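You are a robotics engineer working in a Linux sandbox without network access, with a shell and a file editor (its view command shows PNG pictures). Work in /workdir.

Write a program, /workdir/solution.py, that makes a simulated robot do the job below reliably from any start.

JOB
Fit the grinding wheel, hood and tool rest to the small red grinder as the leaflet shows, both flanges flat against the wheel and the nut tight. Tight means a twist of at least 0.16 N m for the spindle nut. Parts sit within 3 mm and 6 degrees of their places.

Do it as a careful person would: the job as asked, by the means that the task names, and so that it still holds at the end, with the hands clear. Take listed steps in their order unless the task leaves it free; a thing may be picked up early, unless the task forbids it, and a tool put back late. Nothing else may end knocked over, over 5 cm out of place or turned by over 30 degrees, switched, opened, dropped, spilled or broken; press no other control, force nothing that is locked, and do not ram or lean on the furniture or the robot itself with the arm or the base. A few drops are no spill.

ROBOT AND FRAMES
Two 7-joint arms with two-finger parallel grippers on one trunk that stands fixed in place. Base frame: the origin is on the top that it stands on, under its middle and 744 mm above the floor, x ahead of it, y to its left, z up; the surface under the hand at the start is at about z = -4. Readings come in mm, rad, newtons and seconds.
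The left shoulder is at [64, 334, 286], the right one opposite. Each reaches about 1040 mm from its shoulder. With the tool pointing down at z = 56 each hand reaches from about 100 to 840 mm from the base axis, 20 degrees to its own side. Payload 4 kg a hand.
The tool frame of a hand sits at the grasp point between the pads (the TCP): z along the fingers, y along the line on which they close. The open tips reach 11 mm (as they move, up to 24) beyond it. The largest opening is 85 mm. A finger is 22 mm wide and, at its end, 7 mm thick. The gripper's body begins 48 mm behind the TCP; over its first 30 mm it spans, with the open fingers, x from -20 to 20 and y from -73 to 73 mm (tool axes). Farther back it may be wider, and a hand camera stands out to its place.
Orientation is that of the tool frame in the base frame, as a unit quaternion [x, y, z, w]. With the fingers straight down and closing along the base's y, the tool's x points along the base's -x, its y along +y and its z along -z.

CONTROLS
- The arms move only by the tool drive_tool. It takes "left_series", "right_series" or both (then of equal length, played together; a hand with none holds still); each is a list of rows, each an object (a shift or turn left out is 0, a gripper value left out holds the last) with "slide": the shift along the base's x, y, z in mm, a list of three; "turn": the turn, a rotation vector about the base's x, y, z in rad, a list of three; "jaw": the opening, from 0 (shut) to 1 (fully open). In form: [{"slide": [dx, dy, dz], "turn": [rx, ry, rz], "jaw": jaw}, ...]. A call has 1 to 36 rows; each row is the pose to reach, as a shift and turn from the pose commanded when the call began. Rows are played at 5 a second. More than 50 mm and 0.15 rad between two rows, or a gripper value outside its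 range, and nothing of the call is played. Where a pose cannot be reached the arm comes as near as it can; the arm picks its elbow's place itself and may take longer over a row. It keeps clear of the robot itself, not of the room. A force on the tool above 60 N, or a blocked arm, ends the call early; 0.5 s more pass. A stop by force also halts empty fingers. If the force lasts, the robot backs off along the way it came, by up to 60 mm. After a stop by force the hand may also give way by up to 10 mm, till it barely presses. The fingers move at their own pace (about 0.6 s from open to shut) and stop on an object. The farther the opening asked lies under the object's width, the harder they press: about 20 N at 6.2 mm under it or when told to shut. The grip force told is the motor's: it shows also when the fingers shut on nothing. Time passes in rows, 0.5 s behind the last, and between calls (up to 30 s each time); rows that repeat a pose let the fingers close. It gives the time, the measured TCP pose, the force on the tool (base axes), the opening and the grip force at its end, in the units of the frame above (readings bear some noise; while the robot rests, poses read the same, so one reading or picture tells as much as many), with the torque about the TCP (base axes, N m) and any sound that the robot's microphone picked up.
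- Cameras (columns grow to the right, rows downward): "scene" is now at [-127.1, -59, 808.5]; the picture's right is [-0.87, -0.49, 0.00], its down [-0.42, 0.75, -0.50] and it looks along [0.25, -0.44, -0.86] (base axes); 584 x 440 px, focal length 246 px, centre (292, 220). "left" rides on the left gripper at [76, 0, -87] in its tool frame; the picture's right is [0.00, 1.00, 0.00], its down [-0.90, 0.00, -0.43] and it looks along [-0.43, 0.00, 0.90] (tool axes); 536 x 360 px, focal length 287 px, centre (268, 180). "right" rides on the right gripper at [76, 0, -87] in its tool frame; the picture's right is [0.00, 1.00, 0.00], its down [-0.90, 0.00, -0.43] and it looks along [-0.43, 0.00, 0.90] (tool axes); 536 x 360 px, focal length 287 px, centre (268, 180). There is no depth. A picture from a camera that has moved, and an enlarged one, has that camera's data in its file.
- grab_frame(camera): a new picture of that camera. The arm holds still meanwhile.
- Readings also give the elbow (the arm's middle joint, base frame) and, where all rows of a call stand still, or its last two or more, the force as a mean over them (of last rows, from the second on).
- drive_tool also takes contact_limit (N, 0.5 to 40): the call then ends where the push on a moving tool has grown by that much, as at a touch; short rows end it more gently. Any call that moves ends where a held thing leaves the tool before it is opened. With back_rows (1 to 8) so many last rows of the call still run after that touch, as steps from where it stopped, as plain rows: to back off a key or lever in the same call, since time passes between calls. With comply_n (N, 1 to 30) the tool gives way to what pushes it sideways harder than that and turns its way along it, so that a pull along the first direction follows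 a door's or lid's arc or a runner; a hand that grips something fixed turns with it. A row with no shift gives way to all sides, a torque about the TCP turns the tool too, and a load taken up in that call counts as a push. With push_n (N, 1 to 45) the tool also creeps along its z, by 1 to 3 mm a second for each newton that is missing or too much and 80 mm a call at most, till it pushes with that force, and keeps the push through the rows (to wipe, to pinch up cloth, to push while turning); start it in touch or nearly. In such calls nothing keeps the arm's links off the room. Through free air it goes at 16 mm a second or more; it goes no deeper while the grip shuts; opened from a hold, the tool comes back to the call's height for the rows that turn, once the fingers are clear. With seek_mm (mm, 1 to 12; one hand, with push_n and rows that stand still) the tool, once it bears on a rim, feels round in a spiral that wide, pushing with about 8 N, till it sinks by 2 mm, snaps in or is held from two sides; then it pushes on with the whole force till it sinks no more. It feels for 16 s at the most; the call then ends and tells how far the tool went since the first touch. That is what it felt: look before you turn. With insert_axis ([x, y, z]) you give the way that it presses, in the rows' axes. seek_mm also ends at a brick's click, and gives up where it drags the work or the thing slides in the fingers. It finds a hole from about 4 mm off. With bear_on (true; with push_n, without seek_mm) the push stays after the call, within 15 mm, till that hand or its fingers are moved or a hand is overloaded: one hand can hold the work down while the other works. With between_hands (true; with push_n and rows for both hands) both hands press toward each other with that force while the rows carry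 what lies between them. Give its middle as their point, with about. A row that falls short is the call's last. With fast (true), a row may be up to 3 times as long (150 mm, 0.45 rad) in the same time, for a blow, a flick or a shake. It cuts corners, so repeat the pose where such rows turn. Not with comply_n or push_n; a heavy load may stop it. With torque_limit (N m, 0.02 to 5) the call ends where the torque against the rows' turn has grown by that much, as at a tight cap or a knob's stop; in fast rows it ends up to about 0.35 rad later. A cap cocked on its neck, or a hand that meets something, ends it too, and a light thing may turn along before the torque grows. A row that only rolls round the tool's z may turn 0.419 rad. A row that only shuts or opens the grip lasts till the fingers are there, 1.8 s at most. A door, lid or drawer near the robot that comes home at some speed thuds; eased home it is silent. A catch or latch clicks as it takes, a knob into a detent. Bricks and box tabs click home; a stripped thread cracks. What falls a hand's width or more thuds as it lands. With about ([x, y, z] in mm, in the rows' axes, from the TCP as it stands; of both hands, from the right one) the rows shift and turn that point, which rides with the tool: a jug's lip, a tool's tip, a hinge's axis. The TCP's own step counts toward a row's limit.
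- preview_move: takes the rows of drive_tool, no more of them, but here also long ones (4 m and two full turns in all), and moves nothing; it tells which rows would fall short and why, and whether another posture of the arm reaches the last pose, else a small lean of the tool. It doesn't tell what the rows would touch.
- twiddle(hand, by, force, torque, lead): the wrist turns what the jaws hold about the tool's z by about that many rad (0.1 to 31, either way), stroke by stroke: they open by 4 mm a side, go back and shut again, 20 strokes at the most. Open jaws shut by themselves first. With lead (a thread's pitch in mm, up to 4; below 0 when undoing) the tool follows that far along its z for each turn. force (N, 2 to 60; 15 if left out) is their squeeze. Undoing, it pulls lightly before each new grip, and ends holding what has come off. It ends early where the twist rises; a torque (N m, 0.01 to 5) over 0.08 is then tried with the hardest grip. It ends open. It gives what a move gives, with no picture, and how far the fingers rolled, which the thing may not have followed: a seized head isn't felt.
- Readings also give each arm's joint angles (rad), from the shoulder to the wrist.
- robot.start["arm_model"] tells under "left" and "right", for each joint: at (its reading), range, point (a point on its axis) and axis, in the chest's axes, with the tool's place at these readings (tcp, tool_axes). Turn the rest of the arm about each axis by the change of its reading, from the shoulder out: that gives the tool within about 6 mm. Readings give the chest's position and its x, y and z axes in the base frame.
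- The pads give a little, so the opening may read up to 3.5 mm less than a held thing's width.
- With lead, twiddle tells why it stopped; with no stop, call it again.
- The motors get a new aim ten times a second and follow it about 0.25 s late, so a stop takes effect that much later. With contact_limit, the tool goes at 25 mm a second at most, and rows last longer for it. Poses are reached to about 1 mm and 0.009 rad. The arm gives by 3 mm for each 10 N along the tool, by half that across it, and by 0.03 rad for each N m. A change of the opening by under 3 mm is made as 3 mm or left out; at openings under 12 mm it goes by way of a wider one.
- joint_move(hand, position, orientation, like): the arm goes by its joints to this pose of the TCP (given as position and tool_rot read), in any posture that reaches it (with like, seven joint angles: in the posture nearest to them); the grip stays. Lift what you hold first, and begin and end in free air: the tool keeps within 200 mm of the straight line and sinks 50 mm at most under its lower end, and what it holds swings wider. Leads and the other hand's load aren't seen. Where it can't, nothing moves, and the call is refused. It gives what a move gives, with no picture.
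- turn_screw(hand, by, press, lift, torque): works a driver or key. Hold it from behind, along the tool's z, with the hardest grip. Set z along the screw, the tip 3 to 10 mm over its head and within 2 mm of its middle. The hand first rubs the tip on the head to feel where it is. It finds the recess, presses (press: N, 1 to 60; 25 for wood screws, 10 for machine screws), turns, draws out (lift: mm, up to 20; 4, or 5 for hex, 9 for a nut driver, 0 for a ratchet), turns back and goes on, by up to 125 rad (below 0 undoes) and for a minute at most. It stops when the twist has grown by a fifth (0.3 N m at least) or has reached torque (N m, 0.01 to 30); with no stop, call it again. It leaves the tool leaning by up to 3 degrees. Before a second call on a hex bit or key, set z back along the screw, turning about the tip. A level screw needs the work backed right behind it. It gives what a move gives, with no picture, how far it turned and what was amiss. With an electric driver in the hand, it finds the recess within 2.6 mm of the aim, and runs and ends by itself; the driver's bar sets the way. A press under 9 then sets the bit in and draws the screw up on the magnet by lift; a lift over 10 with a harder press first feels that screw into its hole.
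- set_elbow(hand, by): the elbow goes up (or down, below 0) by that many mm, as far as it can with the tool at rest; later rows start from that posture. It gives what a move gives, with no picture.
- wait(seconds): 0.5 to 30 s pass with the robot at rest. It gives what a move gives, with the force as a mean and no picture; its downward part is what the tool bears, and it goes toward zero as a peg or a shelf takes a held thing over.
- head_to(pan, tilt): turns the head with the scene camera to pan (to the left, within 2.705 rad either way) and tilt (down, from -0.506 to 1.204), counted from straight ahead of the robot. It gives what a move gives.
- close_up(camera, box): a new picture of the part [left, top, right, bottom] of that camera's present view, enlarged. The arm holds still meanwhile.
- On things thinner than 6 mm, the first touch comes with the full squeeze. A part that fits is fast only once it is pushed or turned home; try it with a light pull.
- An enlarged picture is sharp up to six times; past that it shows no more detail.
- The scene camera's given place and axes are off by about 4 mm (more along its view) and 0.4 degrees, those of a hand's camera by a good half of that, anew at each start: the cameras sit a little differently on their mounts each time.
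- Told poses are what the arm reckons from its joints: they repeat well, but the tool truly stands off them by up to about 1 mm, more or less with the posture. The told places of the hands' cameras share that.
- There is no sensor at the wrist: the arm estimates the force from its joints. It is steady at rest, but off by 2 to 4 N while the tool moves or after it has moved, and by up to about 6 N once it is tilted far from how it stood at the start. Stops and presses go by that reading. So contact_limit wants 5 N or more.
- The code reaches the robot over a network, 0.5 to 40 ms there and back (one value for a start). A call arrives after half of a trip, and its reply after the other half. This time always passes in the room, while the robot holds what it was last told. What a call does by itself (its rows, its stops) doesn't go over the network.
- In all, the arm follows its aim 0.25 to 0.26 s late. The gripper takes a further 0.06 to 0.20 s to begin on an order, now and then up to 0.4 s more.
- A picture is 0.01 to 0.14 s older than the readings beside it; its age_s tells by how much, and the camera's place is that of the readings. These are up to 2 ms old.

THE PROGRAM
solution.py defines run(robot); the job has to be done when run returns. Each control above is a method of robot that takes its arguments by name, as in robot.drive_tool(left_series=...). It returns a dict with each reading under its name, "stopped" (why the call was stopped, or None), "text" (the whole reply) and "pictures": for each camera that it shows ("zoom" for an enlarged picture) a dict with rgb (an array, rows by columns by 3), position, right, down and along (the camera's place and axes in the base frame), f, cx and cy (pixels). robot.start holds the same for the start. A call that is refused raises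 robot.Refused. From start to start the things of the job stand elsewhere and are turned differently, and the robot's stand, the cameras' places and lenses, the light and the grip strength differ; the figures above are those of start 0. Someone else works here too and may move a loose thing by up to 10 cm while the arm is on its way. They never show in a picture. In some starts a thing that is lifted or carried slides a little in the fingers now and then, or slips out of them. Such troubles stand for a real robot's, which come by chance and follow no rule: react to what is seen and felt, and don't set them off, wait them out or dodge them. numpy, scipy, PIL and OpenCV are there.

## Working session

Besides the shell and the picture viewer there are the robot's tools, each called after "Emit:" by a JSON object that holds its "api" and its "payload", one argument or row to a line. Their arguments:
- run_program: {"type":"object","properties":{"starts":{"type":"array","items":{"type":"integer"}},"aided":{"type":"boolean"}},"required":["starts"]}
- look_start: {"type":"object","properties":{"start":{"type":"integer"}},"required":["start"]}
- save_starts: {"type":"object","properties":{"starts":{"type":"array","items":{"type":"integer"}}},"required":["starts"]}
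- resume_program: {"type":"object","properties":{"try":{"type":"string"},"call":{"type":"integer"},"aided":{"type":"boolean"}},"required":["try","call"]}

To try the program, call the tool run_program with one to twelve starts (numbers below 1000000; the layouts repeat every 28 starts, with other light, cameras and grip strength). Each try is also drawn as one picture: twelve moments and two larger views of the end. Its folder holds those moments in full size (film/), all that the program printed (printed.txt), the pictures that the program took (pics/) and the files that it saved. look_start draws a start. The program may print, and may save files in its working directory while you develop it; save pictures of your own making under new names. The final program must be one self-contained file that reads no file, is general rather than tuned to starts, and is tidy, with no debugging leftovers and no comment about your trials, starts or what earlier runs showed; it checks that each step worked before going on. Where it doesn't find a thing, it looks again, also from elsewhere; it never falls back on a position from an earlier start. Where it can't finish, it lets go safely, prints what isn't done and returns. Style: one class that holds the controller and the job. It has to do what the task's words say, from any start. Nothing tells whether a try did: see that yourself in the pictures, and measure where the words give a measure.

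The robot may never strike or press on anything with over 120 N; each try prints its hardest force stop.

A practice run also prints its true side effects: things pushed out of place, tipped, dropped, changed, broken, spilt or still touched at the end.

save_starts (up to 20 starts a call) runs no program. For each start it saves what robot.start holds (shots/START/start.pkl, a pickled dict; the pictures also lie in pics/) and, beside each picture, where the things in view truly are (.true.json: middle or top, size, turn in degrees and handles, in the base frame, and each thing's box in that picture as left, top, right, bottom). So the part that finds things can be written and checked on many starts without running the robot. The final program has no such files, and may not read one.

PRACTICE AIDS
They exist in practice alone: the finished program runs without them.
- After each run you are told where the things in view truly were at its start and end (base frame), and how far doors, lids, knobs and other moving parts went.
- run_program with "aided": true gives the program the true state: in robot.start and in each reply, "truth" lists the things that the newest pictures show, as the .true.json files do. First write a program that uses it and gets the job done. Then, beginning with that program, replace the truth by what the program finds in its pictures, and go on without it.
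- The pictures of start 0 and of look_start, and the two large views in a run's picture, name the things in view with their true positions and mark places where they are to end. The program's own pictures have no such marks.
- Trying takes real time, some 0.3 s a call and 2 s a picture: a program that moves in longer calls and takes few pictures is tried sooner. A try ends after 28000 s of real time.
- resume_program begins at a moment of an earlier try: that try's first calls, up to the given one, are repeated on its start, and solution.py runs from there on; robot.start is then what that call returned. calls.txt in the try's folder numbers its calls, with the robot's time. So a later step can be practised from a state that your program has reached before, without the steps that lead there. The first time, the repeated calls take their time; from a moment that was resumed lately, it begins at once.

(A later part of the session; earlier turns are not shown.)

```bash
cd /workdir && cat src/e_arm.py src/f_grasp.py; sed -n 569,585p src/g_job.py
```

```text
# ---------------------------------------------------------------- the robot

UPPER_ARM, FOREARM, HAND, FULL_OPENING = 420.8, 314.3, 309.6, 85.0
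JOINT_SIGNS = {"right": np.array([1, 1, -1, 1, -1, 1, -1]), "left": np.array([-1, 1, 1, 1, 1, 1, 1])}
SWIVELS = np.linspace(-1.0, 1.0, 11)
TRUNK = model_of(block((-80, -48, 0), (50, 48, 170)) + block((-200, -25, 170), (25, 25, 700))
                 + block((-260, -110, 700), (-40, 110, 900)))
COLUMN = model_of(drum(0, 50, 700, 50) + drum(0, 75, 8, 75))
BENCH = model_of(block((-3000, -3000, -100), (3000, 3000, 0)))


def tip_reach(width):
    """How far the finger tips stand beyond the TCP at this opening."""
    return np.sqrt(57.5 ** 2 - (width / 2 - 5.7) ** 2) - 33.4


@functools.lru_cache(None)
def fingers(width):
    """The gripper as its own camera sees it, in the tool's frame."""
    tip, half, pieces = tip_reach(width), width / 2, []
    for side in (-1, 1):
        inner, seam, outer, root = side * half, side * (half + 1.6), side * (half + 6.65), tip - 37.5
        for y in (inner, seam, outer):
            pieces += line((11, y, root + 1), (11, y, tip - 3), 2)
        pieces += line((-11, inner, root + 12), (-11, inner, tip - 3), 2)
        pieces += line((-8, inner, tip), (8, inner, tip), 2) + line((-10, inner, root), (10, inner, root), 2)
        for z in (root, tip - 3.45):
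            pieces += line((11, seam, z), (11, outer, z), 1)
        for x, near, far, low, high in ((11, 0, 6.65, root, tip), (9, 6.65, 14, root, tip - 17),
                                        (19.5, 3, 45, -80, root - 1)):
            y = sorted((side * (half + near), side * (half + far)))
            pieces += block((-x, y[0], low), (x, y[1], high))
    return model_of(pieces)


def hand_balls(width):
    """Balls that wrap the hand, in the tool's frame: place, radius and the room wanted round each."""
    tip, half = tip_reach(width), width / 2
    rows = [(0, 0, z, 46, 35) for z in range(-120, -280, -48)] + [(0, 0, -HAND, 56, 35)]
    for side in (-1, 1):
        rows += [(x * wide, side * (half + y), tip - z, 1, 2)
                 for x in (-1, 0, 1) for y in (1, 6) for wide, z in ((10, 1), (10, 8), (10, 20), (10, 36))]
        rows += [(x, side * (half + 9), tip - 50, 5, 3) for x in (-14.5, 14.5)]
        rows += [(0, side * (half + 9), tip - 28, 7, 5), (0, side * (half + 15), tip - 50, 14, 6)]
        rows += [(x, side * y, -50, 2, 6) for x in (-18, 18) for y in (8, 35, 62)]
        rows += [(0, side * y, -75, 22, 12) for y in (16, 51)]
        rows += [(side * 20, 0, -98, 22, 14), (70, side * 25, -105, 28, 25)]
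    return np.array(rows, float)


def roll_bend_roll(axes):
    return np.stack([np.arctan2(axes[..., 1, 2], axes[..., 0, 2]), np.arccos(axes[..., 2, 2].clip(-1, 1)),
                     np.arctan2(axes[..., 2, 1], -axes[..., 2, 0])], -1)


def solve_arm(shoulder, tools):
    """Joint angles by tool pose and swivel of the elbow, and the wrist's distance by tool pose."""
    wrists = tools[:, :3, 3] - HAND * tools[:, :3, 2] - shoulder
    distance = np.linalg.norm(wrists, axis=1)
    span = distance.clip(110, UPPER_ARM + FOREARM - 0.01)[:, None, None]
    out = unit(wrists)[:, None]
    side = unit(np.cross(Z, out))
    along = (UPPER_ARM ** 2 - FOREARM ** 2 + span ** 2) / (2 * span)
    bow = np.cos(SWIVELS)[:, None] * np.cross(out, side) + np.sin(SWIVELS)[:, None] * side
    elbows = along * out + np.sqrt(UPPER_ARM ** 2 - along ** 2) * bow
    upper, fore = unit(elbows), unit(wrists[:, None] - elbows)
    hinge = unit(np.cross(upper, fore))
    wrist_axes = np.stack([np.cross(hinge, fore), hinge, fore], -2) @ (tools[:, None, :3, :3] * [-1, -1, 1])
    return np.concatenate([roll_bend_roll(np.stack([np.cross(hinge, upper), hinge, upper], -1)),
                           np.arccos((upper * fore).sum(-1, keepdims=True).clip(-1, 1)),
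                           roll_bend_roll(wrist_axes)], -1), distance


def squeeze(room, wanted):
    """A cost that is 0 with the room wanted, 1 with none, and soars beyond."""
    lack = 1 - room / wanted
    return lack.clip(0, 1) ** 2 + (lack > 1) * (8 + 2 * lack)


def strain(shoulder, courses):
    """How hard each course, a series of tool poses, is on the joints; and the posture to begin it in."""
    joints, distance = solve_arm(shoulder, courses.reshape(-1, 4, 4))
    joints = joints.reshape(*courses.shape[:2], len(SWIVELS), 7)
    distance = distance.reshape(*courses.shape[:2], 1)
    rolls = np.abs(np.unwrap(joints[..., 4::2], axis=1))
    cost = (squeeze(distance - 249, 35) + squeeze(726 - distance, 50) + squeeze(2.0 - joints[..., 5], 0.2)
            + squeeze(joints[..., 5] - 0.15, 0.3) + squeeze(2.98 - rolls, 0.3).sum(-1)).max(1) + SWIVELS ** 2
    return cost.min(1), joints[np.arange(len(cost)), 0, cost.argmin(1)]


def polar(shoulder, tool, last_joint):
    """A tool pose as the wrist's bearing, distance and height, and the tool's tilt and spin seen from
    there. The spin is counted the way the last joint is wound."""
    wrist = tool[:3, 3] - HAND * tool[:3, 2] - shoulder
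    bearing = np.arctan2(wrist[1], wrist[0])
    facing = turn(-bearing * Z) @ tool @ DOWN
    tilt = unit(np.cross(Z, facing[:3, 2])) * np.arccos(facing[2, 2].clip(-1, 1))
    spin = wrap(heading(turn(-tilt) @ facing) + last_joint) - last_joint
    return np.array([bearing, np.hypot(*wrist[:2]), wrist[2], *tilt[:2], spin])


def from_polar(shoulder, values):
    bearing, distance, height, tilt_x, tilt_y, spin = values
    return (shift(*shoulder) @ turn(bearing * Z) @ shift(distance, 0, height) @ turn((tilt_x, tilt_y, 0))
            @ turn(spin * Z) @ DOWN @ shift(z=HAND))


# ---------------------------------------------------------------- ways to hold the parts
# A pinch is the pose of the finger tips, with z back along the fingers, the width between them and a cost.

Grasp = collections.namedtuple("Grasp", "tool width cost")
Plan = collections.namedtuple("Plan", "hand grasp start goal final")
ROLLS = (0, *np.outer((0.15, 0.3, 0.5, 0.75, 1.05, 1.4, 1.75, 2.1, 2.45, 2.8), (-1, 1)).ravel(), np.pi)
APPROACH = np.array([shift(z=-back) for back in (130, 45, 0)])
ACROSS = turn(np.pi / 2 * Z)
PLAY = 10


def by_corner(x, lean):
    """Finger tips that slant to a round part's axis, with their leading corner at x."""
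    return shift(x, 0, 8 * (lean - 0.8)) @ turn(lean * Y) @ shift(x=11)


def ring_pinches(name, size):
    part = PARTS[name]
    free = min((BOARD + part.radius - part.pocket[3]) * size - 2.4, 8)
    square = [(shift(x=out) @ turn(lean * Y) @ shift(z=-over), part.width, (out / 11) ** 2 + (8 - over) / 6)
              for out in (0, 3, 6, 9, 11) for lean in (0, -0.2, 0.2, -0.4, 0.4) for over in {8, free, 0.7 * free}]
    pinches = square + [(ABOUT_FACE @ tips, width, cost + 2) for tips, width, cost in square if "flange" in name]
    rim = min(np.abs(part.faces)) * size
    for flip, face in zip((ABOUT_FACE, ALONE), part.faces):
        bites = [(-rim - 2.5, part.width, 1.5), (1.1 - rim, part.width, 1.2 + 2 / rim)]
        bites.append((rim + 1.1, 24.2, 2.3) if abs(face) * size > rim + 4 else (max(rim - 6, -rim), part.width, 2.3))
        if "flange" in name or flip is ALONE:
            pinches += [(flip @ by_corner(x, lean), width, cost)
                        for x, width, cost in bites for lean in (0.55, 0.8, 1.05, 1.28)]
    return pinches


def wheel_pinches(size):
    """By its faces; or, for a wheel that lies, between its rim and its bore."""
    return ([(flip @ shift(z=out * size) @ ACROSS, 16, (out - 30) / 10)
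             for out in (30, 44) for flip in (ALONE, ABOUT_FACE)]
            + [(shift(y=side * size) @ by_corner(8 * size - 5, 0.8), 53, 2) for side in (-36, 36)])


def site_pinches(sites, size):
    """From all round each site, which is a pose with y along the closing line, a width and a cost."""
    return [(rigid(sized(size) @ site) @ turn(angle * Y) @ shift(aside, 0, -depth) @ flip, width,
             cost + abs(aside) / 30 + (17 - depth) ** 2 / 200)
            for site, width, cost in sites for angle in np.arange(24) * np.pi / 12
            for aside in (0, -6, 6) for depth in (5, 11, 17) for flip in (ALONE, ABOUT_FACE)]


HOOD_SITES = ([(shift(0, SOCKET_Y, 8) @ ACROSS, 12, 0), (shift(0, SOCKET_Y, -25), 12, 1.5)]
              + [(turn(angle * X) @ shift(y=71) @ ACROSS, 32, 1 + angle) for angle in (0.5, 0.9, 1.3)]
              + [(turn(angle * X) @ shift(x, y), width, 2 + angle) for angle in (0.4, 1.1, 1.8)
                 for x, y, width in ((14, 72.1, 3.8), (-15, 63.8, 20.5))])
REST_SITES = ([(shift(z=-4) @ ACROSS, 48, 0), (shift(0, -10, -3) @ ACROSS @ turn(np.pi / 24 * Y), 48, 0.5)]
              + [(shift(x, 0, -4), 32, 0.4 + abs(x) / 20) for x in (0, -19, 19)]
              + [(shift(0, 0.5, -40) @ side, 12, 1) for side in (ALONE, ACROSS)]
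              + [(shift(x, y, -5) @ turn(np.pi / 2 * X), 10, 1.5) for x, y in ((0, 10), (-17, 3), (17, 3))])


@functools.lru_cache(None)
def grasps(name, size):
    """Ways to hold a part, with the tool's pose given in the part's frame."""
    if name in STACK:
        pinches = wheel_pinches(size) if name == "wheel" else ring_pinches(name, size)
    else:
        pinches = site_pinches(HOOD_SITES if name == "hood" else REST_SITES, size)
    if name == "hood":  # its shell would hide the peg from a camera on that side
        pinches = [(tips, width, cost + (tips[1, 0] < 0)) for tips, width, cost in pinches]
    found = [Grasp(tips @ DOWN @ shift(z=-tip_reach(width * size)), width * size, cost)
             for tips, width, cost in pinches]
    points = size * PARTS[name].model["edge"][:, :3]

    def clear(grasp):
        x, _, z = carry(inverse(grasp.tool), points).T
        return (z > -42 - (np.abs(x) - 45).clip(0)).all() and all(
            gaps(fingers(grasp.width + play), grasp.tool, points).min() > 1.4 for play in (4, PLAY))

    return found if name in STACK else list(filter(clear, found))


def likenesses(name, pose):
    """The poses in which a part looks the same as in this one, the upright ones first."""
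    if name not in STACK:
        return np.array([rigid(pose)])
    level = rigid(pose) @ turn(np.arctan2(-pose[2, 1], pose[2, 2]) * X)
    flips = [ALONE] if "flange" in name else [ALONE, ABOUT_FACE]
    return np.array([level @ flip @ turn(roll * X) for roll in ROLLS for flip in flips])


def attitudes(name, tumbled=False):
    """But for its heading: the usual ways a part rests, the steady ones first; or else all ways it may lean."""
    if name in STACK:
        leans = (0, 0.2, 0.45, 0.8, 1.2, 1.57) if tumbled else (0, 0.9, 1.57)
        return [turn(lean * Y) for lean in (*leans, *np.negative(leans[1:] if "flange" in name else ()))]
    if tumbled:
        return [turn(lean * Y) @ turn(roll * X) for lean in np.linspace(-np.pi / 2, np.pi / 2, 7)
                for roll in np.linspace(0, 2 * np.pi, int(11.5 * np.cos(lean)) + 1, endpoint=False)]
    if name == "hood":
        return [turn(spin) for spin in (0.768 * X, 1.57 * Y, -1.57 * Y, 0 * X, -2.4 * X)]
    return [turn(spin) for spin in (0 * X, 1.35 * X, -1.35 * X, 1.17 * Y, -1.17 * Y, -3 * X)]


def standing(model, attitude):
    """The pose in which a model in this attitude stands on z = 0, with its middle over the origin."""
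    middle, low = carry(attitude, model["middle"]), carry(attitude, model["edge"][:, :3]).min(0)
    return shift(-middle[0], -middle[1], -low[2]) @ attitude


    def take(self, name, plan):
        """Goes to a part, looks at it on the way down, grips it and lifts it clear."""
        self.use(plan.hand)
        pose, grasp = plan.start, plan.grasp
        self.travel(pose @ grasp.tool @ APPROACH, FULL_OPENING)
        spread = (3, 3, 0, 0, 0, 0.04, 0.004) if name in self.racked else (2, 2, 0.2, 0.005, 0.005, 0.04, 0)
        for _ in range(2):
            pose = self.sight(name, pose, spread)
            self.move(rigid(pose) @ grasp.tool @ APPROACH[1], opening=grasp.width + PLAY)
        goal = rigid(pose) @ grasp.tool
        self.move(goal, contact_limit=8)
        if np.linalg.norm(difference(self.tool(), goal)[0]) > 2.5:
            self.blocked.append(goal)
            raise Trouble(f"the fingers do not get round the {name}")
        self.jaw(0)
        width = self.reading("gripper_width")
        if abs(width - grasp.width) > min(4, 0.7 * grasp.width):
```

Emit:
{"api": "run_program", "payload": {
  "starts": [100,101,102,103,104,105,106,107,108,109,110,111],
  "aided": false
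}}

```text
start 100: the program ran to its end; ended at 1117 s after 699 calls; force stops 0; side effects: none; picture: runs/036_start100/film.png
truly, at the start (base frame, mm): spacer collar middle [438.0, -104.0, 17.0], turned -28.0 degrees; wheel flange middle [419.0, -139.0, 29.0], turned 152.0 degrees; reducing bush middle [398.0, -178.0, 16.0], turned -28.0 degrees; grinding wheel middle [332.0, -302.0, 65.0], turned -28.0 degrees; wheel flange middle [375.0, -222.0, 29.0], turned -28.0 degrees; tool rest middle [338.0, 352.0, 34.0], turned -18.0 degrees; wheel hood middle [252.0, 396.0, 65.0], turned -87.0 degrees; spindle nut middle [356.0, -257.0, 22.0], turned -28.0 degrees; peg holder middle [312.0, 348.0, 13.0], turned -87.0 degrees; leaflet middle [619.0, 64.0, 129.0], turned -84.0 degrees; wheel rack middle [383.0, -207.0, 12.0], turned -118.0 degrees
truly, at the end (base frame, mm): spacer collar middle [300.0, 65.0, 91.0], turned 2.0 degrees; grinding wheel middle [301.0, 42.0, 90.0], turned 2.0 degrees; wheel flange middle [301.0, 29.0, 91.0], turned -178.0 degrees; tool rest middle [224.0, 39.0, 67.0], turned -88.0 degrees; wheel hood middle [320.0, 42.0, 98.0], turned -88.0 degrees; spindle nut middle [301.0, 19.0, 91.0], turned -178.0 degrees; wheel rack middle [383.0, -207.0, 12.0], turned -118.0 degrees; leaflet middle [619.0, 64.0, 129.0], turned -84.0 degrees; peg holder middle [312.0, 348.0, 13.0], turned -87.0 degrees
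the inner flange has slipped
the inner flange has slipped
the inner flange has slipped
the inner flange has slipped
the inner flange has slipped
the outer flange has slipped
the outer flange has slipped

start 101: the program ran to its end; ended at 1124 s after 666 calls; force stops 0; side effects: none; picture: runs/036_start101/film.png
truly, at the start (base frame, mm): spacer collar middle [234.0, 40.0, 15.0], turned -32.0 degrees; wheel flange middle [211.0, 5.0, 27.0], turned 148.0 degrees; reducing bush middle [186.0, -34.0, 13.0], turned -32.0 degrees; grinding wheel middle [107.0, -159.0, 65.0], turned -32.0 degrees; wheel flange middle [158.0, -78.0, 27.0], turned -32.0 degrees; tool rest middle [518.0, 294.0, 23.0], turned -59.0 degrees; wheel hood middle [413.0, 545.0, 65.0], turned -117.0 degrees; spindle nut middle [136.0, -113.0, 20.0], turned -32.0 degrees; leaflet middle [457.0, -86.0, 131.0], turned -131.0 degrees; peg holder middle [442.0, 470.0, 11.0], turned -117.0 degrees; relined clutch shoe middle [575.0, 596.0, 4.0], turned -136.0 degrees; wheel rack middle [168.0, -63.0, 10.0], turned -122.0 degrees
truly, at the end (base frame, mm): spacer collar middle [263.0, 186.0, 92.0], turned -42.0 degrees; grinding wheel middle [247.0, 168.0, 91.0], turned -42.0 degrees; wheel flange middle [238.0, 158.0, 92.0], turned -42.0 degrees; tool rest middle [186.0, 221.0, 67.0], turned -132.0 degrees; wheel hood middle [263.0, 155.0, 99.0], turned -132.0 degrees; spindle nut middle [230.0, 149.0, 92.0], turned 138.0 degrees; leaflet middle [457.0, -86.0, 131.0], turned -131.0 degrees; wheel rack middle [167.0, -63.0, 10.0], turned -122.0 degrees; peg holder middle [442.0, 470.0, 11.0], turned -117.0 degrees
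the tool rest is not where it should be
the fingers do not get round the tool rest
the fingers do not get round the tool rest
the fingers do not get round the tool rest

start 102: the program ran to its end; ended at 708 s after 494 calls; force stops 0; side effects: none; picture: runs/036_start102/film.png
truly, at the start (base frame, mm): wheel flange middle [211.0, 13.0, 30.0], turned -177.0 degrees; grinding wheel middle [222.0, -178.0, 67.0], turned 3.0 degrees; wheel flange middle [217.0, -84.0, 30.0], turned 3.0 degrees; tool rest middle [328.0, 469.0, 26.0], turned -129.0 degrees; wheel hood middle [132.0, 542.0, 67.0], turned -104.0 degrees; spindle nut middle [219.0, -125.0, 23.0], turned 3.0 degrees; leaflet middle [493.0, 175.0, 131.0], turned -97.0 degrees; wheel rack middle [216.0, -67.0, 13.0], turned -87.0 degrees; burnt clutch shoe middle [367.0, 656.0, 8.0], turned -87.0 degrees
truly, at the end (base frame, mm): spacer collar middle [230.0, 150.0, 94.0], turned -4.0 degrees; grinding wheel middle [228.0, 126.0, 93.0], turned -4.0 degrees; wheel flange middle [227.0, 114.0, 94.0], turned -4.0 degrees; tool rest middle [149.0, 131.0, 70.0], turned -94.0 degrees; wheel hood middle [248.0, 124.0, 101.0], turned -94.0 degrees; spindle nut middle [226.0, 102.0, 95.0], turned -4.0 degrees; leaflet middle [493.0, 175.0, 131.0], turned -97.0 degrees; wheel rack middle [216.0, -67.0, 13.0], turned -87.0 degrees

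start 103: the program ran to its end; ended at 810 s after 499 calls; force stops 0; side effects: none; picture: runs/036_start103/film.png
truly, at the start (base frame, mm): spacer collar middle [172.0, -552.0, 12.0], turned 7.0 degrees; wheel flange middle [177.0, -592.0, 23.0], turned -173.0 degrees; reducing bush middle [182.0, -637.0, 10.0], turned 7.0 degrees; grinding wheel middle [198.0, -777.0, 60.0], turned 7.0 degrees; wheel flange middle [188.0, -686.0, 23.0], turned 7.0 degrees; tool rest middle [215.0, -265.0, 29.0], turned -79.0 degrees; wheel hood middle [145.0, -230.0, 59.0], turned -67.0 degrees; spindle nut middle [192.0, -725.0, 17.0], turned 7.0 degrees; wheel rack middle [186.0, -669.0, 7.0], turned -83.0 degrees; burnt clutch shoe middle [395.0, -14.0, 1.0], turned -79.0 degrees; burnt clutch shoe middle [391.0, 61.0, 1.0], turned -86.0 degrees
truly, at the end (base frame, mm): spacer collar middle [324.0, -531.0, 86.0], turned 4.0 degrees; wheel flange middle [324.0, -542.0, 86.0], turned -176.0 degrees; grinding wheel middle [325.0, -555.0, 85.0], turned 4.0 degrees; tool rest middle [249.0, -560.0, 62.0], turned -86.0 degrees; wheel hood middle [345.0, -553.0, 92.0], turned -86.0 degrees; spindle nut middle [327.0, -578.0, 86.0], turned 4.0 degrees; wheel rack middle [186.0, -669.0, 7.0], turned -83.0 degrees; leaflet middle [583.0, -544.0, 128.0], turned -89.0 degrees; peg holder middle [219.0, -255.0, 8.0], turned -67.0 degrees
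the tool rest has slipped
the tool rest has slipped

start 104: the program ran to its end; ended at 1089 s after 648 calls; force stops 0; side effects: none; picture: runs/036_start104/film.png
truly, at the start (base frame, mm): spacer collar middle [555.0, -459.0, 14.0], turned 46.0 degrees; wheel flange middle [584.0, -488.0, 26.0], turned -134.0 degrees; reducing bush middle [616.0, -519.0, 12.0], turned 46.0 degrees; grinding wheel middle [719.0, -619.0, 62.0], turned 46.0 degrees; wheel flange middle [652.0, -554.0, 26.0], turned 46.0 degrees; tool rest middle [369.0, -161.0, 22.0], turned -83.0 degrees; wheel hood middle [129.0, -163.0, 62.0], turned -35.0 degrees; spindle nut middle [681.0, -583.0, 19.0], turned 46.0 degrees
truly, at the end (base frame, mm): spacer collar middle [488.0, -397.0, 89.0], turned 38.0 degrees; wheel flange middle [495.0, -406.0, 89.0], turned -142.0 degrees; reducing bush middle [503.0, -416.0, 88.0], turned 38.0 degrees; grinding wheel middle [503.0, -416.0, 88.0], turned -142.0 degrees; wheel flange middle [511.0, -426.0, 89.0], turned 38.0 degrees; tool rest middle [442.0, -464.0, 65.0], turned -52.0 degrees; wheel hood middle [519.0, -404.0, 95.0], turned -52.0 degrees; spindle nut middle [518.0, -435.0, 89.0], turned -142.0 degrees; leaflet middle [771.0, -284.0, 118.0], turned -39.0 degrees; wheel rack middle [640.0, -542.0, 9.0], turned -44.0 degrees
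the tool rest has slipped
the tool rest has slipped
the tool rest has slipped
the tool rest has slipped
the tool rest has slipped
the tool rest is not where it should be

start 105: the program ran to its end; ended at 779 s after 497 calls; force stops 0; side effects: none; picture: runs/036_start105/film.png
truly, at the start (base frame, mm): spacer collar middle [125.0, 1.0, 12.0], turned 27.0 degrees; wheel flange middle [144.0, -36.0, 24.0], turned -153.0 degrees; reducing bush middle [165.0, -77.0, 10.0], turned 27.0 degrees; grinding wheel middle [231.0, -207.0, 61.0], turned 27.0 degrees; wheel flange middle [188.0, -123.0, 24.0], turned 27.0 degrees; tool rest middle [368.0, 430.0, 20.0], turned -74.0 degrees; wheel hood middle [160.0, 532.0, 61.0], turned -71.0 degrees; spindle nut middle [207.0, -160.0, 17.0], turned 27.0 degrees; peg holder middle [234.0, 501.0, 8.0], turned -71.0 degrees; burnt clutch shoe middle [425.0, 660.0, 1.0], turned 95.0 degrees; relined clutch shoe middle [281.0, 668.0, 1.0], turned -96.0 degrees; leaflet middle [604.0, 111.0, 130.0], turned -96.0 degrees; burnt clutch shoe middle [429.0, 738.0, 1.0], turned -92.0 degrees
truly, at the end (base frame, mm): spacer collar middle [299.0, 154.0, 88.0], turned -2.0 degrees; grinding wheel middle [298.0, 129.0, 88.0], turned -2.0 degrees; wheel flange middle [297.0, 116.0, 88.0], turned -2.0 degrees; tool rest middle [219.0, 133.0, 64.0], turned -92.0 degrees; wheel hood middle [318.0, 128.0, 95.0], turned -92.0 degrees; spindle nut middle [297.0, 105.0, 89.0], turned 178.0 degrees; wheel rack middle [180.0, -108.0, 7.0], turned -63.0 degrees; leaflet middle [604.0, 111.0, 130.0], turned -96.0 degrees

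start 106: the program ran to its end; ended at 748 s after 489 calls; force stops 0; side effects: none; picture: runs/036_start106/film.png
truly, at the start (base frame, mm): spacer collar middle [236.0, -699.0, 15.0], turned -33.0 degrees; wheel flange middle [214.0, -732.0, 26.0], turned 147.0 degrees; reducing bush middle [190.0, -769.0, 13.0], turned -33.0 degrees; grinding wheel middle [113.0, -885.0, 62.0], turned -33.0 degrees; wheel flange middle [163.0, -810.0, 26.0], turned -33.0 degrees; tool rest middle [200.0, -303.0, 22.0], turned 101.0 degrees; wheel hood middle [335.0, -220.0, 62.0], turned -70.0 degrees; spindle nut middle [142.0, -843.0, 20.0], turned -33.0 degrees; burnt clutch shoe middle [379.0, -70.0, 5.0], turned -87.0 degrees; burnt clutch shoe middle [385.0, 5.0, 5.0], turned -94.0 degrees; relined clutch shoe middle [391.0, 78.0, 4.0], turned -107.0 degrees; leaflet middle [600.0, 226.0, 126.0], turned -94.0 degrees; knurled nut middle [405.0, 149.0, 1.0], turned -94.0 degrees; peg holder middle [406.0, -249.0, 11.0], turned -70.0 degrees; wheel rack middle [172.0, -796.0, 10.0], turned -123.0 degrees; relined clutch shoe middle [235.0, -61.0, 4.0], turned -98.0 degrees
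truly, at the end (base frame, mm): spacer collar middle [238.0, -572.0, 88.0], turned -4.0 degrees; grinding wheel middle [237.0, -595.0, 87.0], turned -4.0 degrees; tool rest middle [161.0, -590.0, 64.0], turned -94.0 degrees; wheel hood middle [256.0, -596.0, 94.0], turned -94.0 degrees; spindle nut middle [235.0, -618.0, 88.0], turned 176.0 degrees; leaflet middle [437.0, -608.0, 126.0], turned -95.0 degrees; wheel rack middle [172.0, -796.0, 10.0], turned -123.0 degrees

start 107: the program ran to its end; ended at 840 s after 536 calls; force stops 0; side effects: none; picture: runs/036_start107/film.png
truly, at the start (base frame, mm): spacer collar middle [269.0, -480.0, 14.0], turned 0.0 degrees; wheel flange middle [268.0, -520.0, 26.0], turned 180.0 degrees; reducing bush middle [268.0, -565.0, 13.0], turned 0.0 degrees; grinding wheel middle [267.0, -708.0, 63.0], turned 0.0 degrees; wheel flange middle [268.0, -615.0, 26.0], turned 0.0 degrees; tool rest middle [218.0, -100.0, 32.0], turned 49.0 degrees; wheel hood middle [145.0, -42.0, 62.0], turned -86.0 degrees; spindle nut middle [268.0, -655.0, 20.0], turned 0.0 degrees; burnt clutch shoe middle [420.0, 104.0, 5.0], turned -89.0 degrees; wheel rack middle [268.0, -599.0, 10.0], turned -90.0 degrees; leaflet middle [528.0, -344.0, 130.0], turned -85.0 degrees; burnt clutch shoe middle [428.0, 179.0, 5.0], turned -96.0 degrees; relined clutch shoe middle [276.0, 118.0, 4.0], turned -100.0 degrees
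truly, at the end (base frame, mm): spacer collar middle [264.0, -395.0, 89.0], turned -6.0 degrees; wheel flange middle [263.0, -406.0, 89.0], turned 174.0 degrees; reducing bush middle [262.0, -418.0, 89.0], turned -6.0 degrees; grinding wheel middle [262.0, -418.0, 88.0], turned -6.0 degrees; wheel flange middle [261.0, -431.0, 89.0], turned -6.0 degrees; tool rest middle [185.0, -411.0, 65.0], turned -96.0 degrees; wheel hood middle [281.0, -420.0, 96.0], turned -96.0 degrees; spindle nut middle [259.0, -442.0, 89.0], turned -6.0 degrees; leaflet middle [528.0, -344.0, 130.0], turned -85.0 degrees; wheel rack middle [268.0, -598.0, 10.0], turned -90.0 degrees; peg holder middle [206.0, -90.0, 10.0], turned -86.0 degrees

start 108: the program ran to its end; ended at 885 s after 520 calls; force stops 0; side effects: none; picture: runs/036_start108/film.png
truly, at the start (base frame, mm): spacer collar middle [142.0, -730.0, 19.0], turned -4.0 degrees; wheel flange middle [139.0, -771.0, 31.0], turned 176.0 degrees; grinding wheel middle [124.0, -963.0, 68.0], turned -4.0 degrees; wheel flange middle [131.0, -868.0, 31.0], turned -4.0 degrees; tool rest middle [199.0, -263.0, 37.0], turned -128.0 degrees; wheel hood middle [137.0, -158.0, 68.0], turned -74.0 degrees; spindle nut middle [128.0, -909.0, 24.0], turned -4.0 degrees; leaflet middle [418.0, -634.0, 142.0], turned -99.0 degrees; leaflet middle [521.0, 234.0, 142.0], turned -93.0 degrees; burnt clutch shoe middle [307.0, -67.0, 8.0], turned -86.0 degrees; burnt clutch shoe middle [311.0, 8.0, 8.0], turned -93.0 degrees; relined clutch shoe middle [315.0, 82.0, 8.0], turned -106.0 degrees; knurled nut middle [328.0, 153.0, 5.0], turned -93.0 degrees
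truly, at the end (base frame, mm): spacer collar middle [177.0, -575.0, 95.0], turned -3.0 degrees; grinding wheel middle [176.0, -599.0, 94.0], turned 177.0 degrees; tool rest middle [97.0, -595.0, 71.0], turned -93.0 degrees; wheel hood middle [196.0, -600.0, 102.0], turned -93.0 degrees; spindle nut middle [175.0, -623.0, 95.0], turned -3.0 degrees; leaflet middle [418.0, -634.0, 142.0], turned -99.0 degrees; wheel rack middle [133.0, -851.0, 14.0], turned -94.0 degrees

start 109: the program ran to its end; ended at 808 s after 535 calls; force stops 0; side effects: none; picture: runs/036_start109/film.png
truly, at the start (base frame, mm): spacer collar middle [435.0, -714.0, 12.0], turned -18.0 degrees; wheel flange middle [422.0, -754.0, 24.0], turned 162.0 degrees; reducing bush middle [408.0, -800.0, 10.0], turned -18.0 degrees; grinding wheel middle [363.0, -942.0, 63.0], turned -18.0 degrees; tool rest middle [359.0, -262.0, 20.0], turned -61.0 degrees; wheel hood middle [399.0, -150.0, 62.0], turned -93.0 degrees; spindle nut middle [380.0, -890.0, 17.0], turned -18.0 degrees; burnt clutch shoe middle [379.0, -33.0, 1.0], turned -77.0 degrees; burnt clutch shoe middle [371.0, 42.0, 1.0], turned -84.0 degrees; relined clutch shoe middle [235.0, -50.0, 1.0], turned -88.0 degrees; relined clutch shoe middle [227.0, 25.0, 1.0], turned -79.0 degrees; relined clutch shoe middle [364.0, 115.0, 1.0], turned -97.0 degrees; peg holder middle [457.0, -208.0, 8.0], turned -93.0 degrees; knurled nut middle [366.0, 188.0, -3.0], turned -84.0 degrees; wheel rack middle [398.0, -833.0, 7.0], turned -108.0 degrees
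truly, at the end (base frame, mm): spacer collar middle [330.0, -557.0, 90.0], turned -174.0 degrees; wheel flange middle [331.0, -569.0, 90.0], turned -174.0 degrees; grinding wheel middle [332.0, -582.0, 89.0], turned -173.0 degrees; tool rest middle [251.0, -590.0, 65.0], turned -84.0 degrees; wheel hood middle [353.0, -580.0, 97.0], turned -84.0 degrees; spindle nut middle [335.0, -606.0, 90.0], turned 6.0 degrees; leaflet middle [610.0, -553.0, 133.0], turned -83.0 degrees; wheel rack middle [398.0, -833.0, 7.0], turned -108.0 degrees
the collar has slipped
the wheel has slipped
the tool rest has slipped
the tool rest has slipped

start 110: the program ran to its end; ended at 749 s after 473 calls; force stops 0; side effects: none; picture: runs/036_start110/film.png
truly, at the start (base frame, mm): wheel flange middle [231.0, -32.0, 30.0], turned 175.0 degrees; grinding wheel middle [214.0, -219.0, 67.0], turned -5.0 degrees; wheel flange middle [223.0, -126.0, 30.0], turned -5.0 degrees; tool rest middle [261.0, 415.0, 26.0], turned 12.0 degrees; spindle nut middle [219.0, -167.0, 23.0], turned -5.0 degrees; leaflet middle [526.0, 50.0, 122.0], turned -87.0 degrees; wheel rack middle [224.0, -110.0, 13.0], turned -95.0 degrees; peg holder middle [249.0, 536.0, 14.0], turned -60.0 degrees; burnt clutch shoe middle [362.0, 670.0, 8.0], turned -86.0 degrees
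truly, at the end (base frame, mm): spacer collar middle [230.0, 164.0, 93.0], turned -3.0 degrees; grinding wheel middle [229.0, 141.0, 92.0], turned -3.0 degrees; wheel flange middle [228.0, 128.0, 93.0], turned -3.0 degrees; tool rest middle [152.0, 145.0, 69.0], turned -94.0 degrees; wheel hood middle [249.0, 139.0, 100.0], turned -93.0 degrees; spindle nut middle [228.0, 117.0, 93.0], turned 177.0 degrees; leaflet middle [526.0, 50.0, 122.0], turned -87.0 degrees; wheel rack middle [224.0, -110.0, 13.0], turned -95.0 degrees; peg holder middle [248.0, 536.0, 14.0], turned -60.0 degrees
the fingers do not get round the hood

start 111: the program ran to its end; ended at 879 s after 543 calls; force stops 0; side effects: none; picture: runs/036_start111/film.png
truly, at the start (base frame, mm): spacer collar middle [247.0, -565.0, 15.0], turned -22.0 degrees; wheel flange middle [231.0, -602.0, 27.0], turned 158.0 degrees; reducing bush middle [214.0, -644.0, 13.0], turned -22.0 degrees; grinding wheel middle [160.0, -776.0, 63.0], turned -22.0 degrees; wheel flange middle [195.0, -690.0, 27.0], turned -22.0 degrees; tool rest middle [214.0, -108.0, 10.0], turned 44.0 degrees; wheel hood middle [196.0, -41.0, 63.0], turned -70.0 degrees; spindle nut middle [180.0, -727.0, 20.0], turned -22.0 degrees; burnt clutch shoe middle [365.0, 122.0, 4.0], turned -79.0 degrees; peg holder middle [269.0, -70.0, 11.0], turned -70.0 degrees; wheel rack middle [202.0, -675.0, 10.0], turned -112.0 degrees; burnt clutch shoe middle [360.0, 197.0, 4.0], turned -86.0 degrees
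truly, at the end (base frame, mm): spacer collar middle [297.0, -397.0, 89.0], turned 4.0 degrees; wheel flange middle [298.0, -408.0, 89.0], turned -176.0 degrees; grinding wheel middle [299.0, -420.0, 89.0], turned 4.0 degrees; tool rest middle [222.0, -426.0, 65.0], turned -86.0 degrees; wheel hood middle [319.0, -419.0, 96.0], turned -86.0 degrees; spindle nut middle [301.0, -444.0, 90.0], turned 4.0 degrees; leaflet middle [541.0, -456.0, 121.0], turned -75.0 degrees; wheel rack middle [202.0, -675.0, 10.0], turned -112.0 degrees
```

View /workdir/runs/036_start101/film.png

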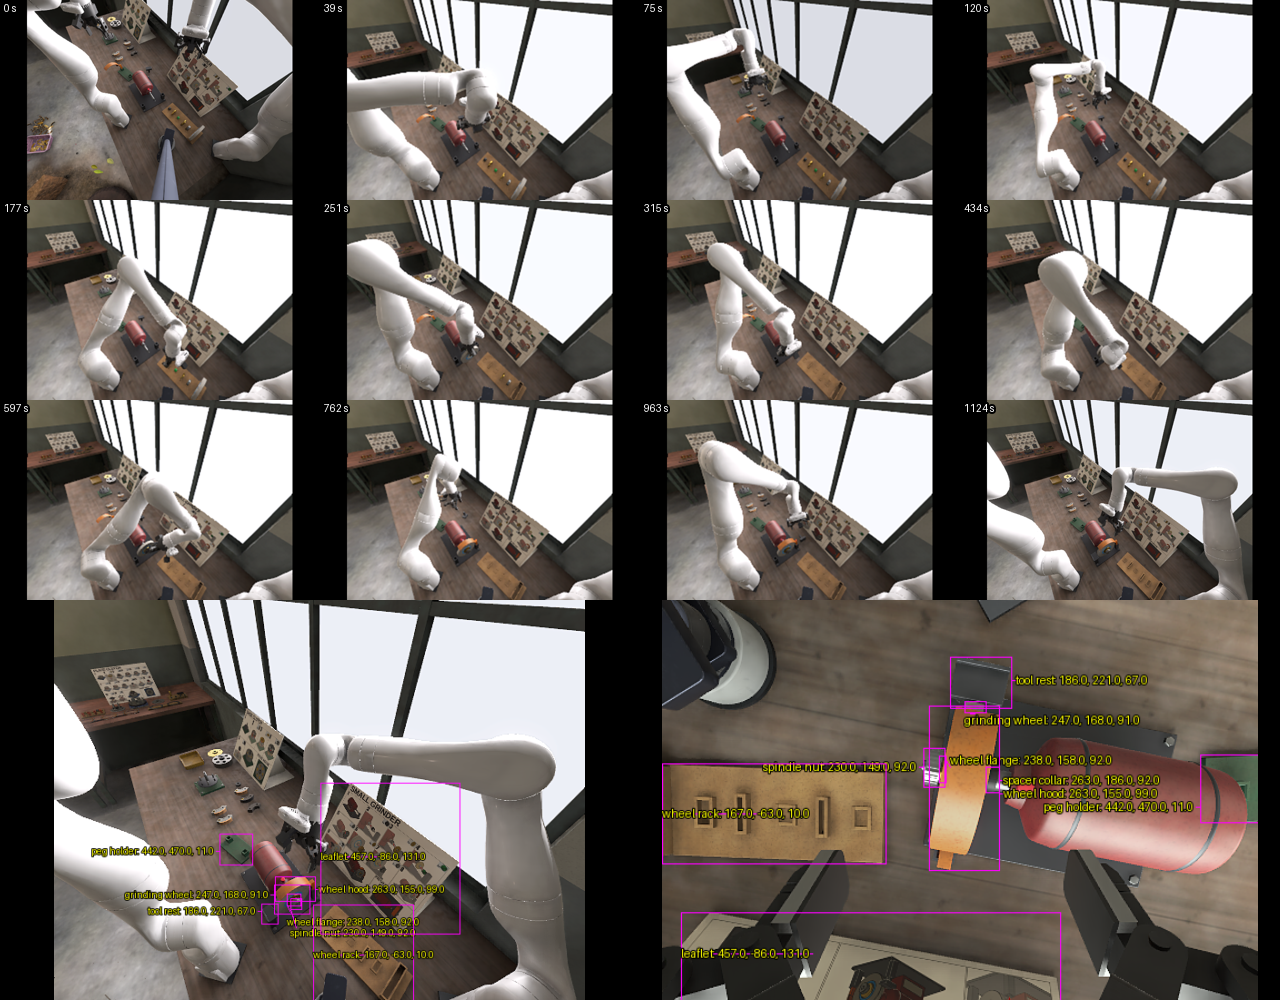

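```bash
cd /workdir; cp solution.py old/solution_036.py; ls runs/036_start101 runs/036_start101/film; head -5 runs/036_start101/calls.txt; grep -il "leant" runs/036*/*.txt; df -h . | tail -1
```

```text
runs/036_start101:
calls.txt
film
film.png
pics
printed.txt
solution.py

runs/036_start101/film:
00_0s.png
01_39s.png
02_75s.png
03_120s.png
04_177s.png
05_251s.png
06_315s.png
07_434s.png
08_597s.png
09_762s.png
10_963s.png
11_1124s.png
1 1.1 s drive_tool
2 1.1 s close_up
3 2.3 s drive_tool
4 2.3 s grab_frame
5 9.7 s joint_move
/dev/vda        252G  5.8G   76G   8% /
```

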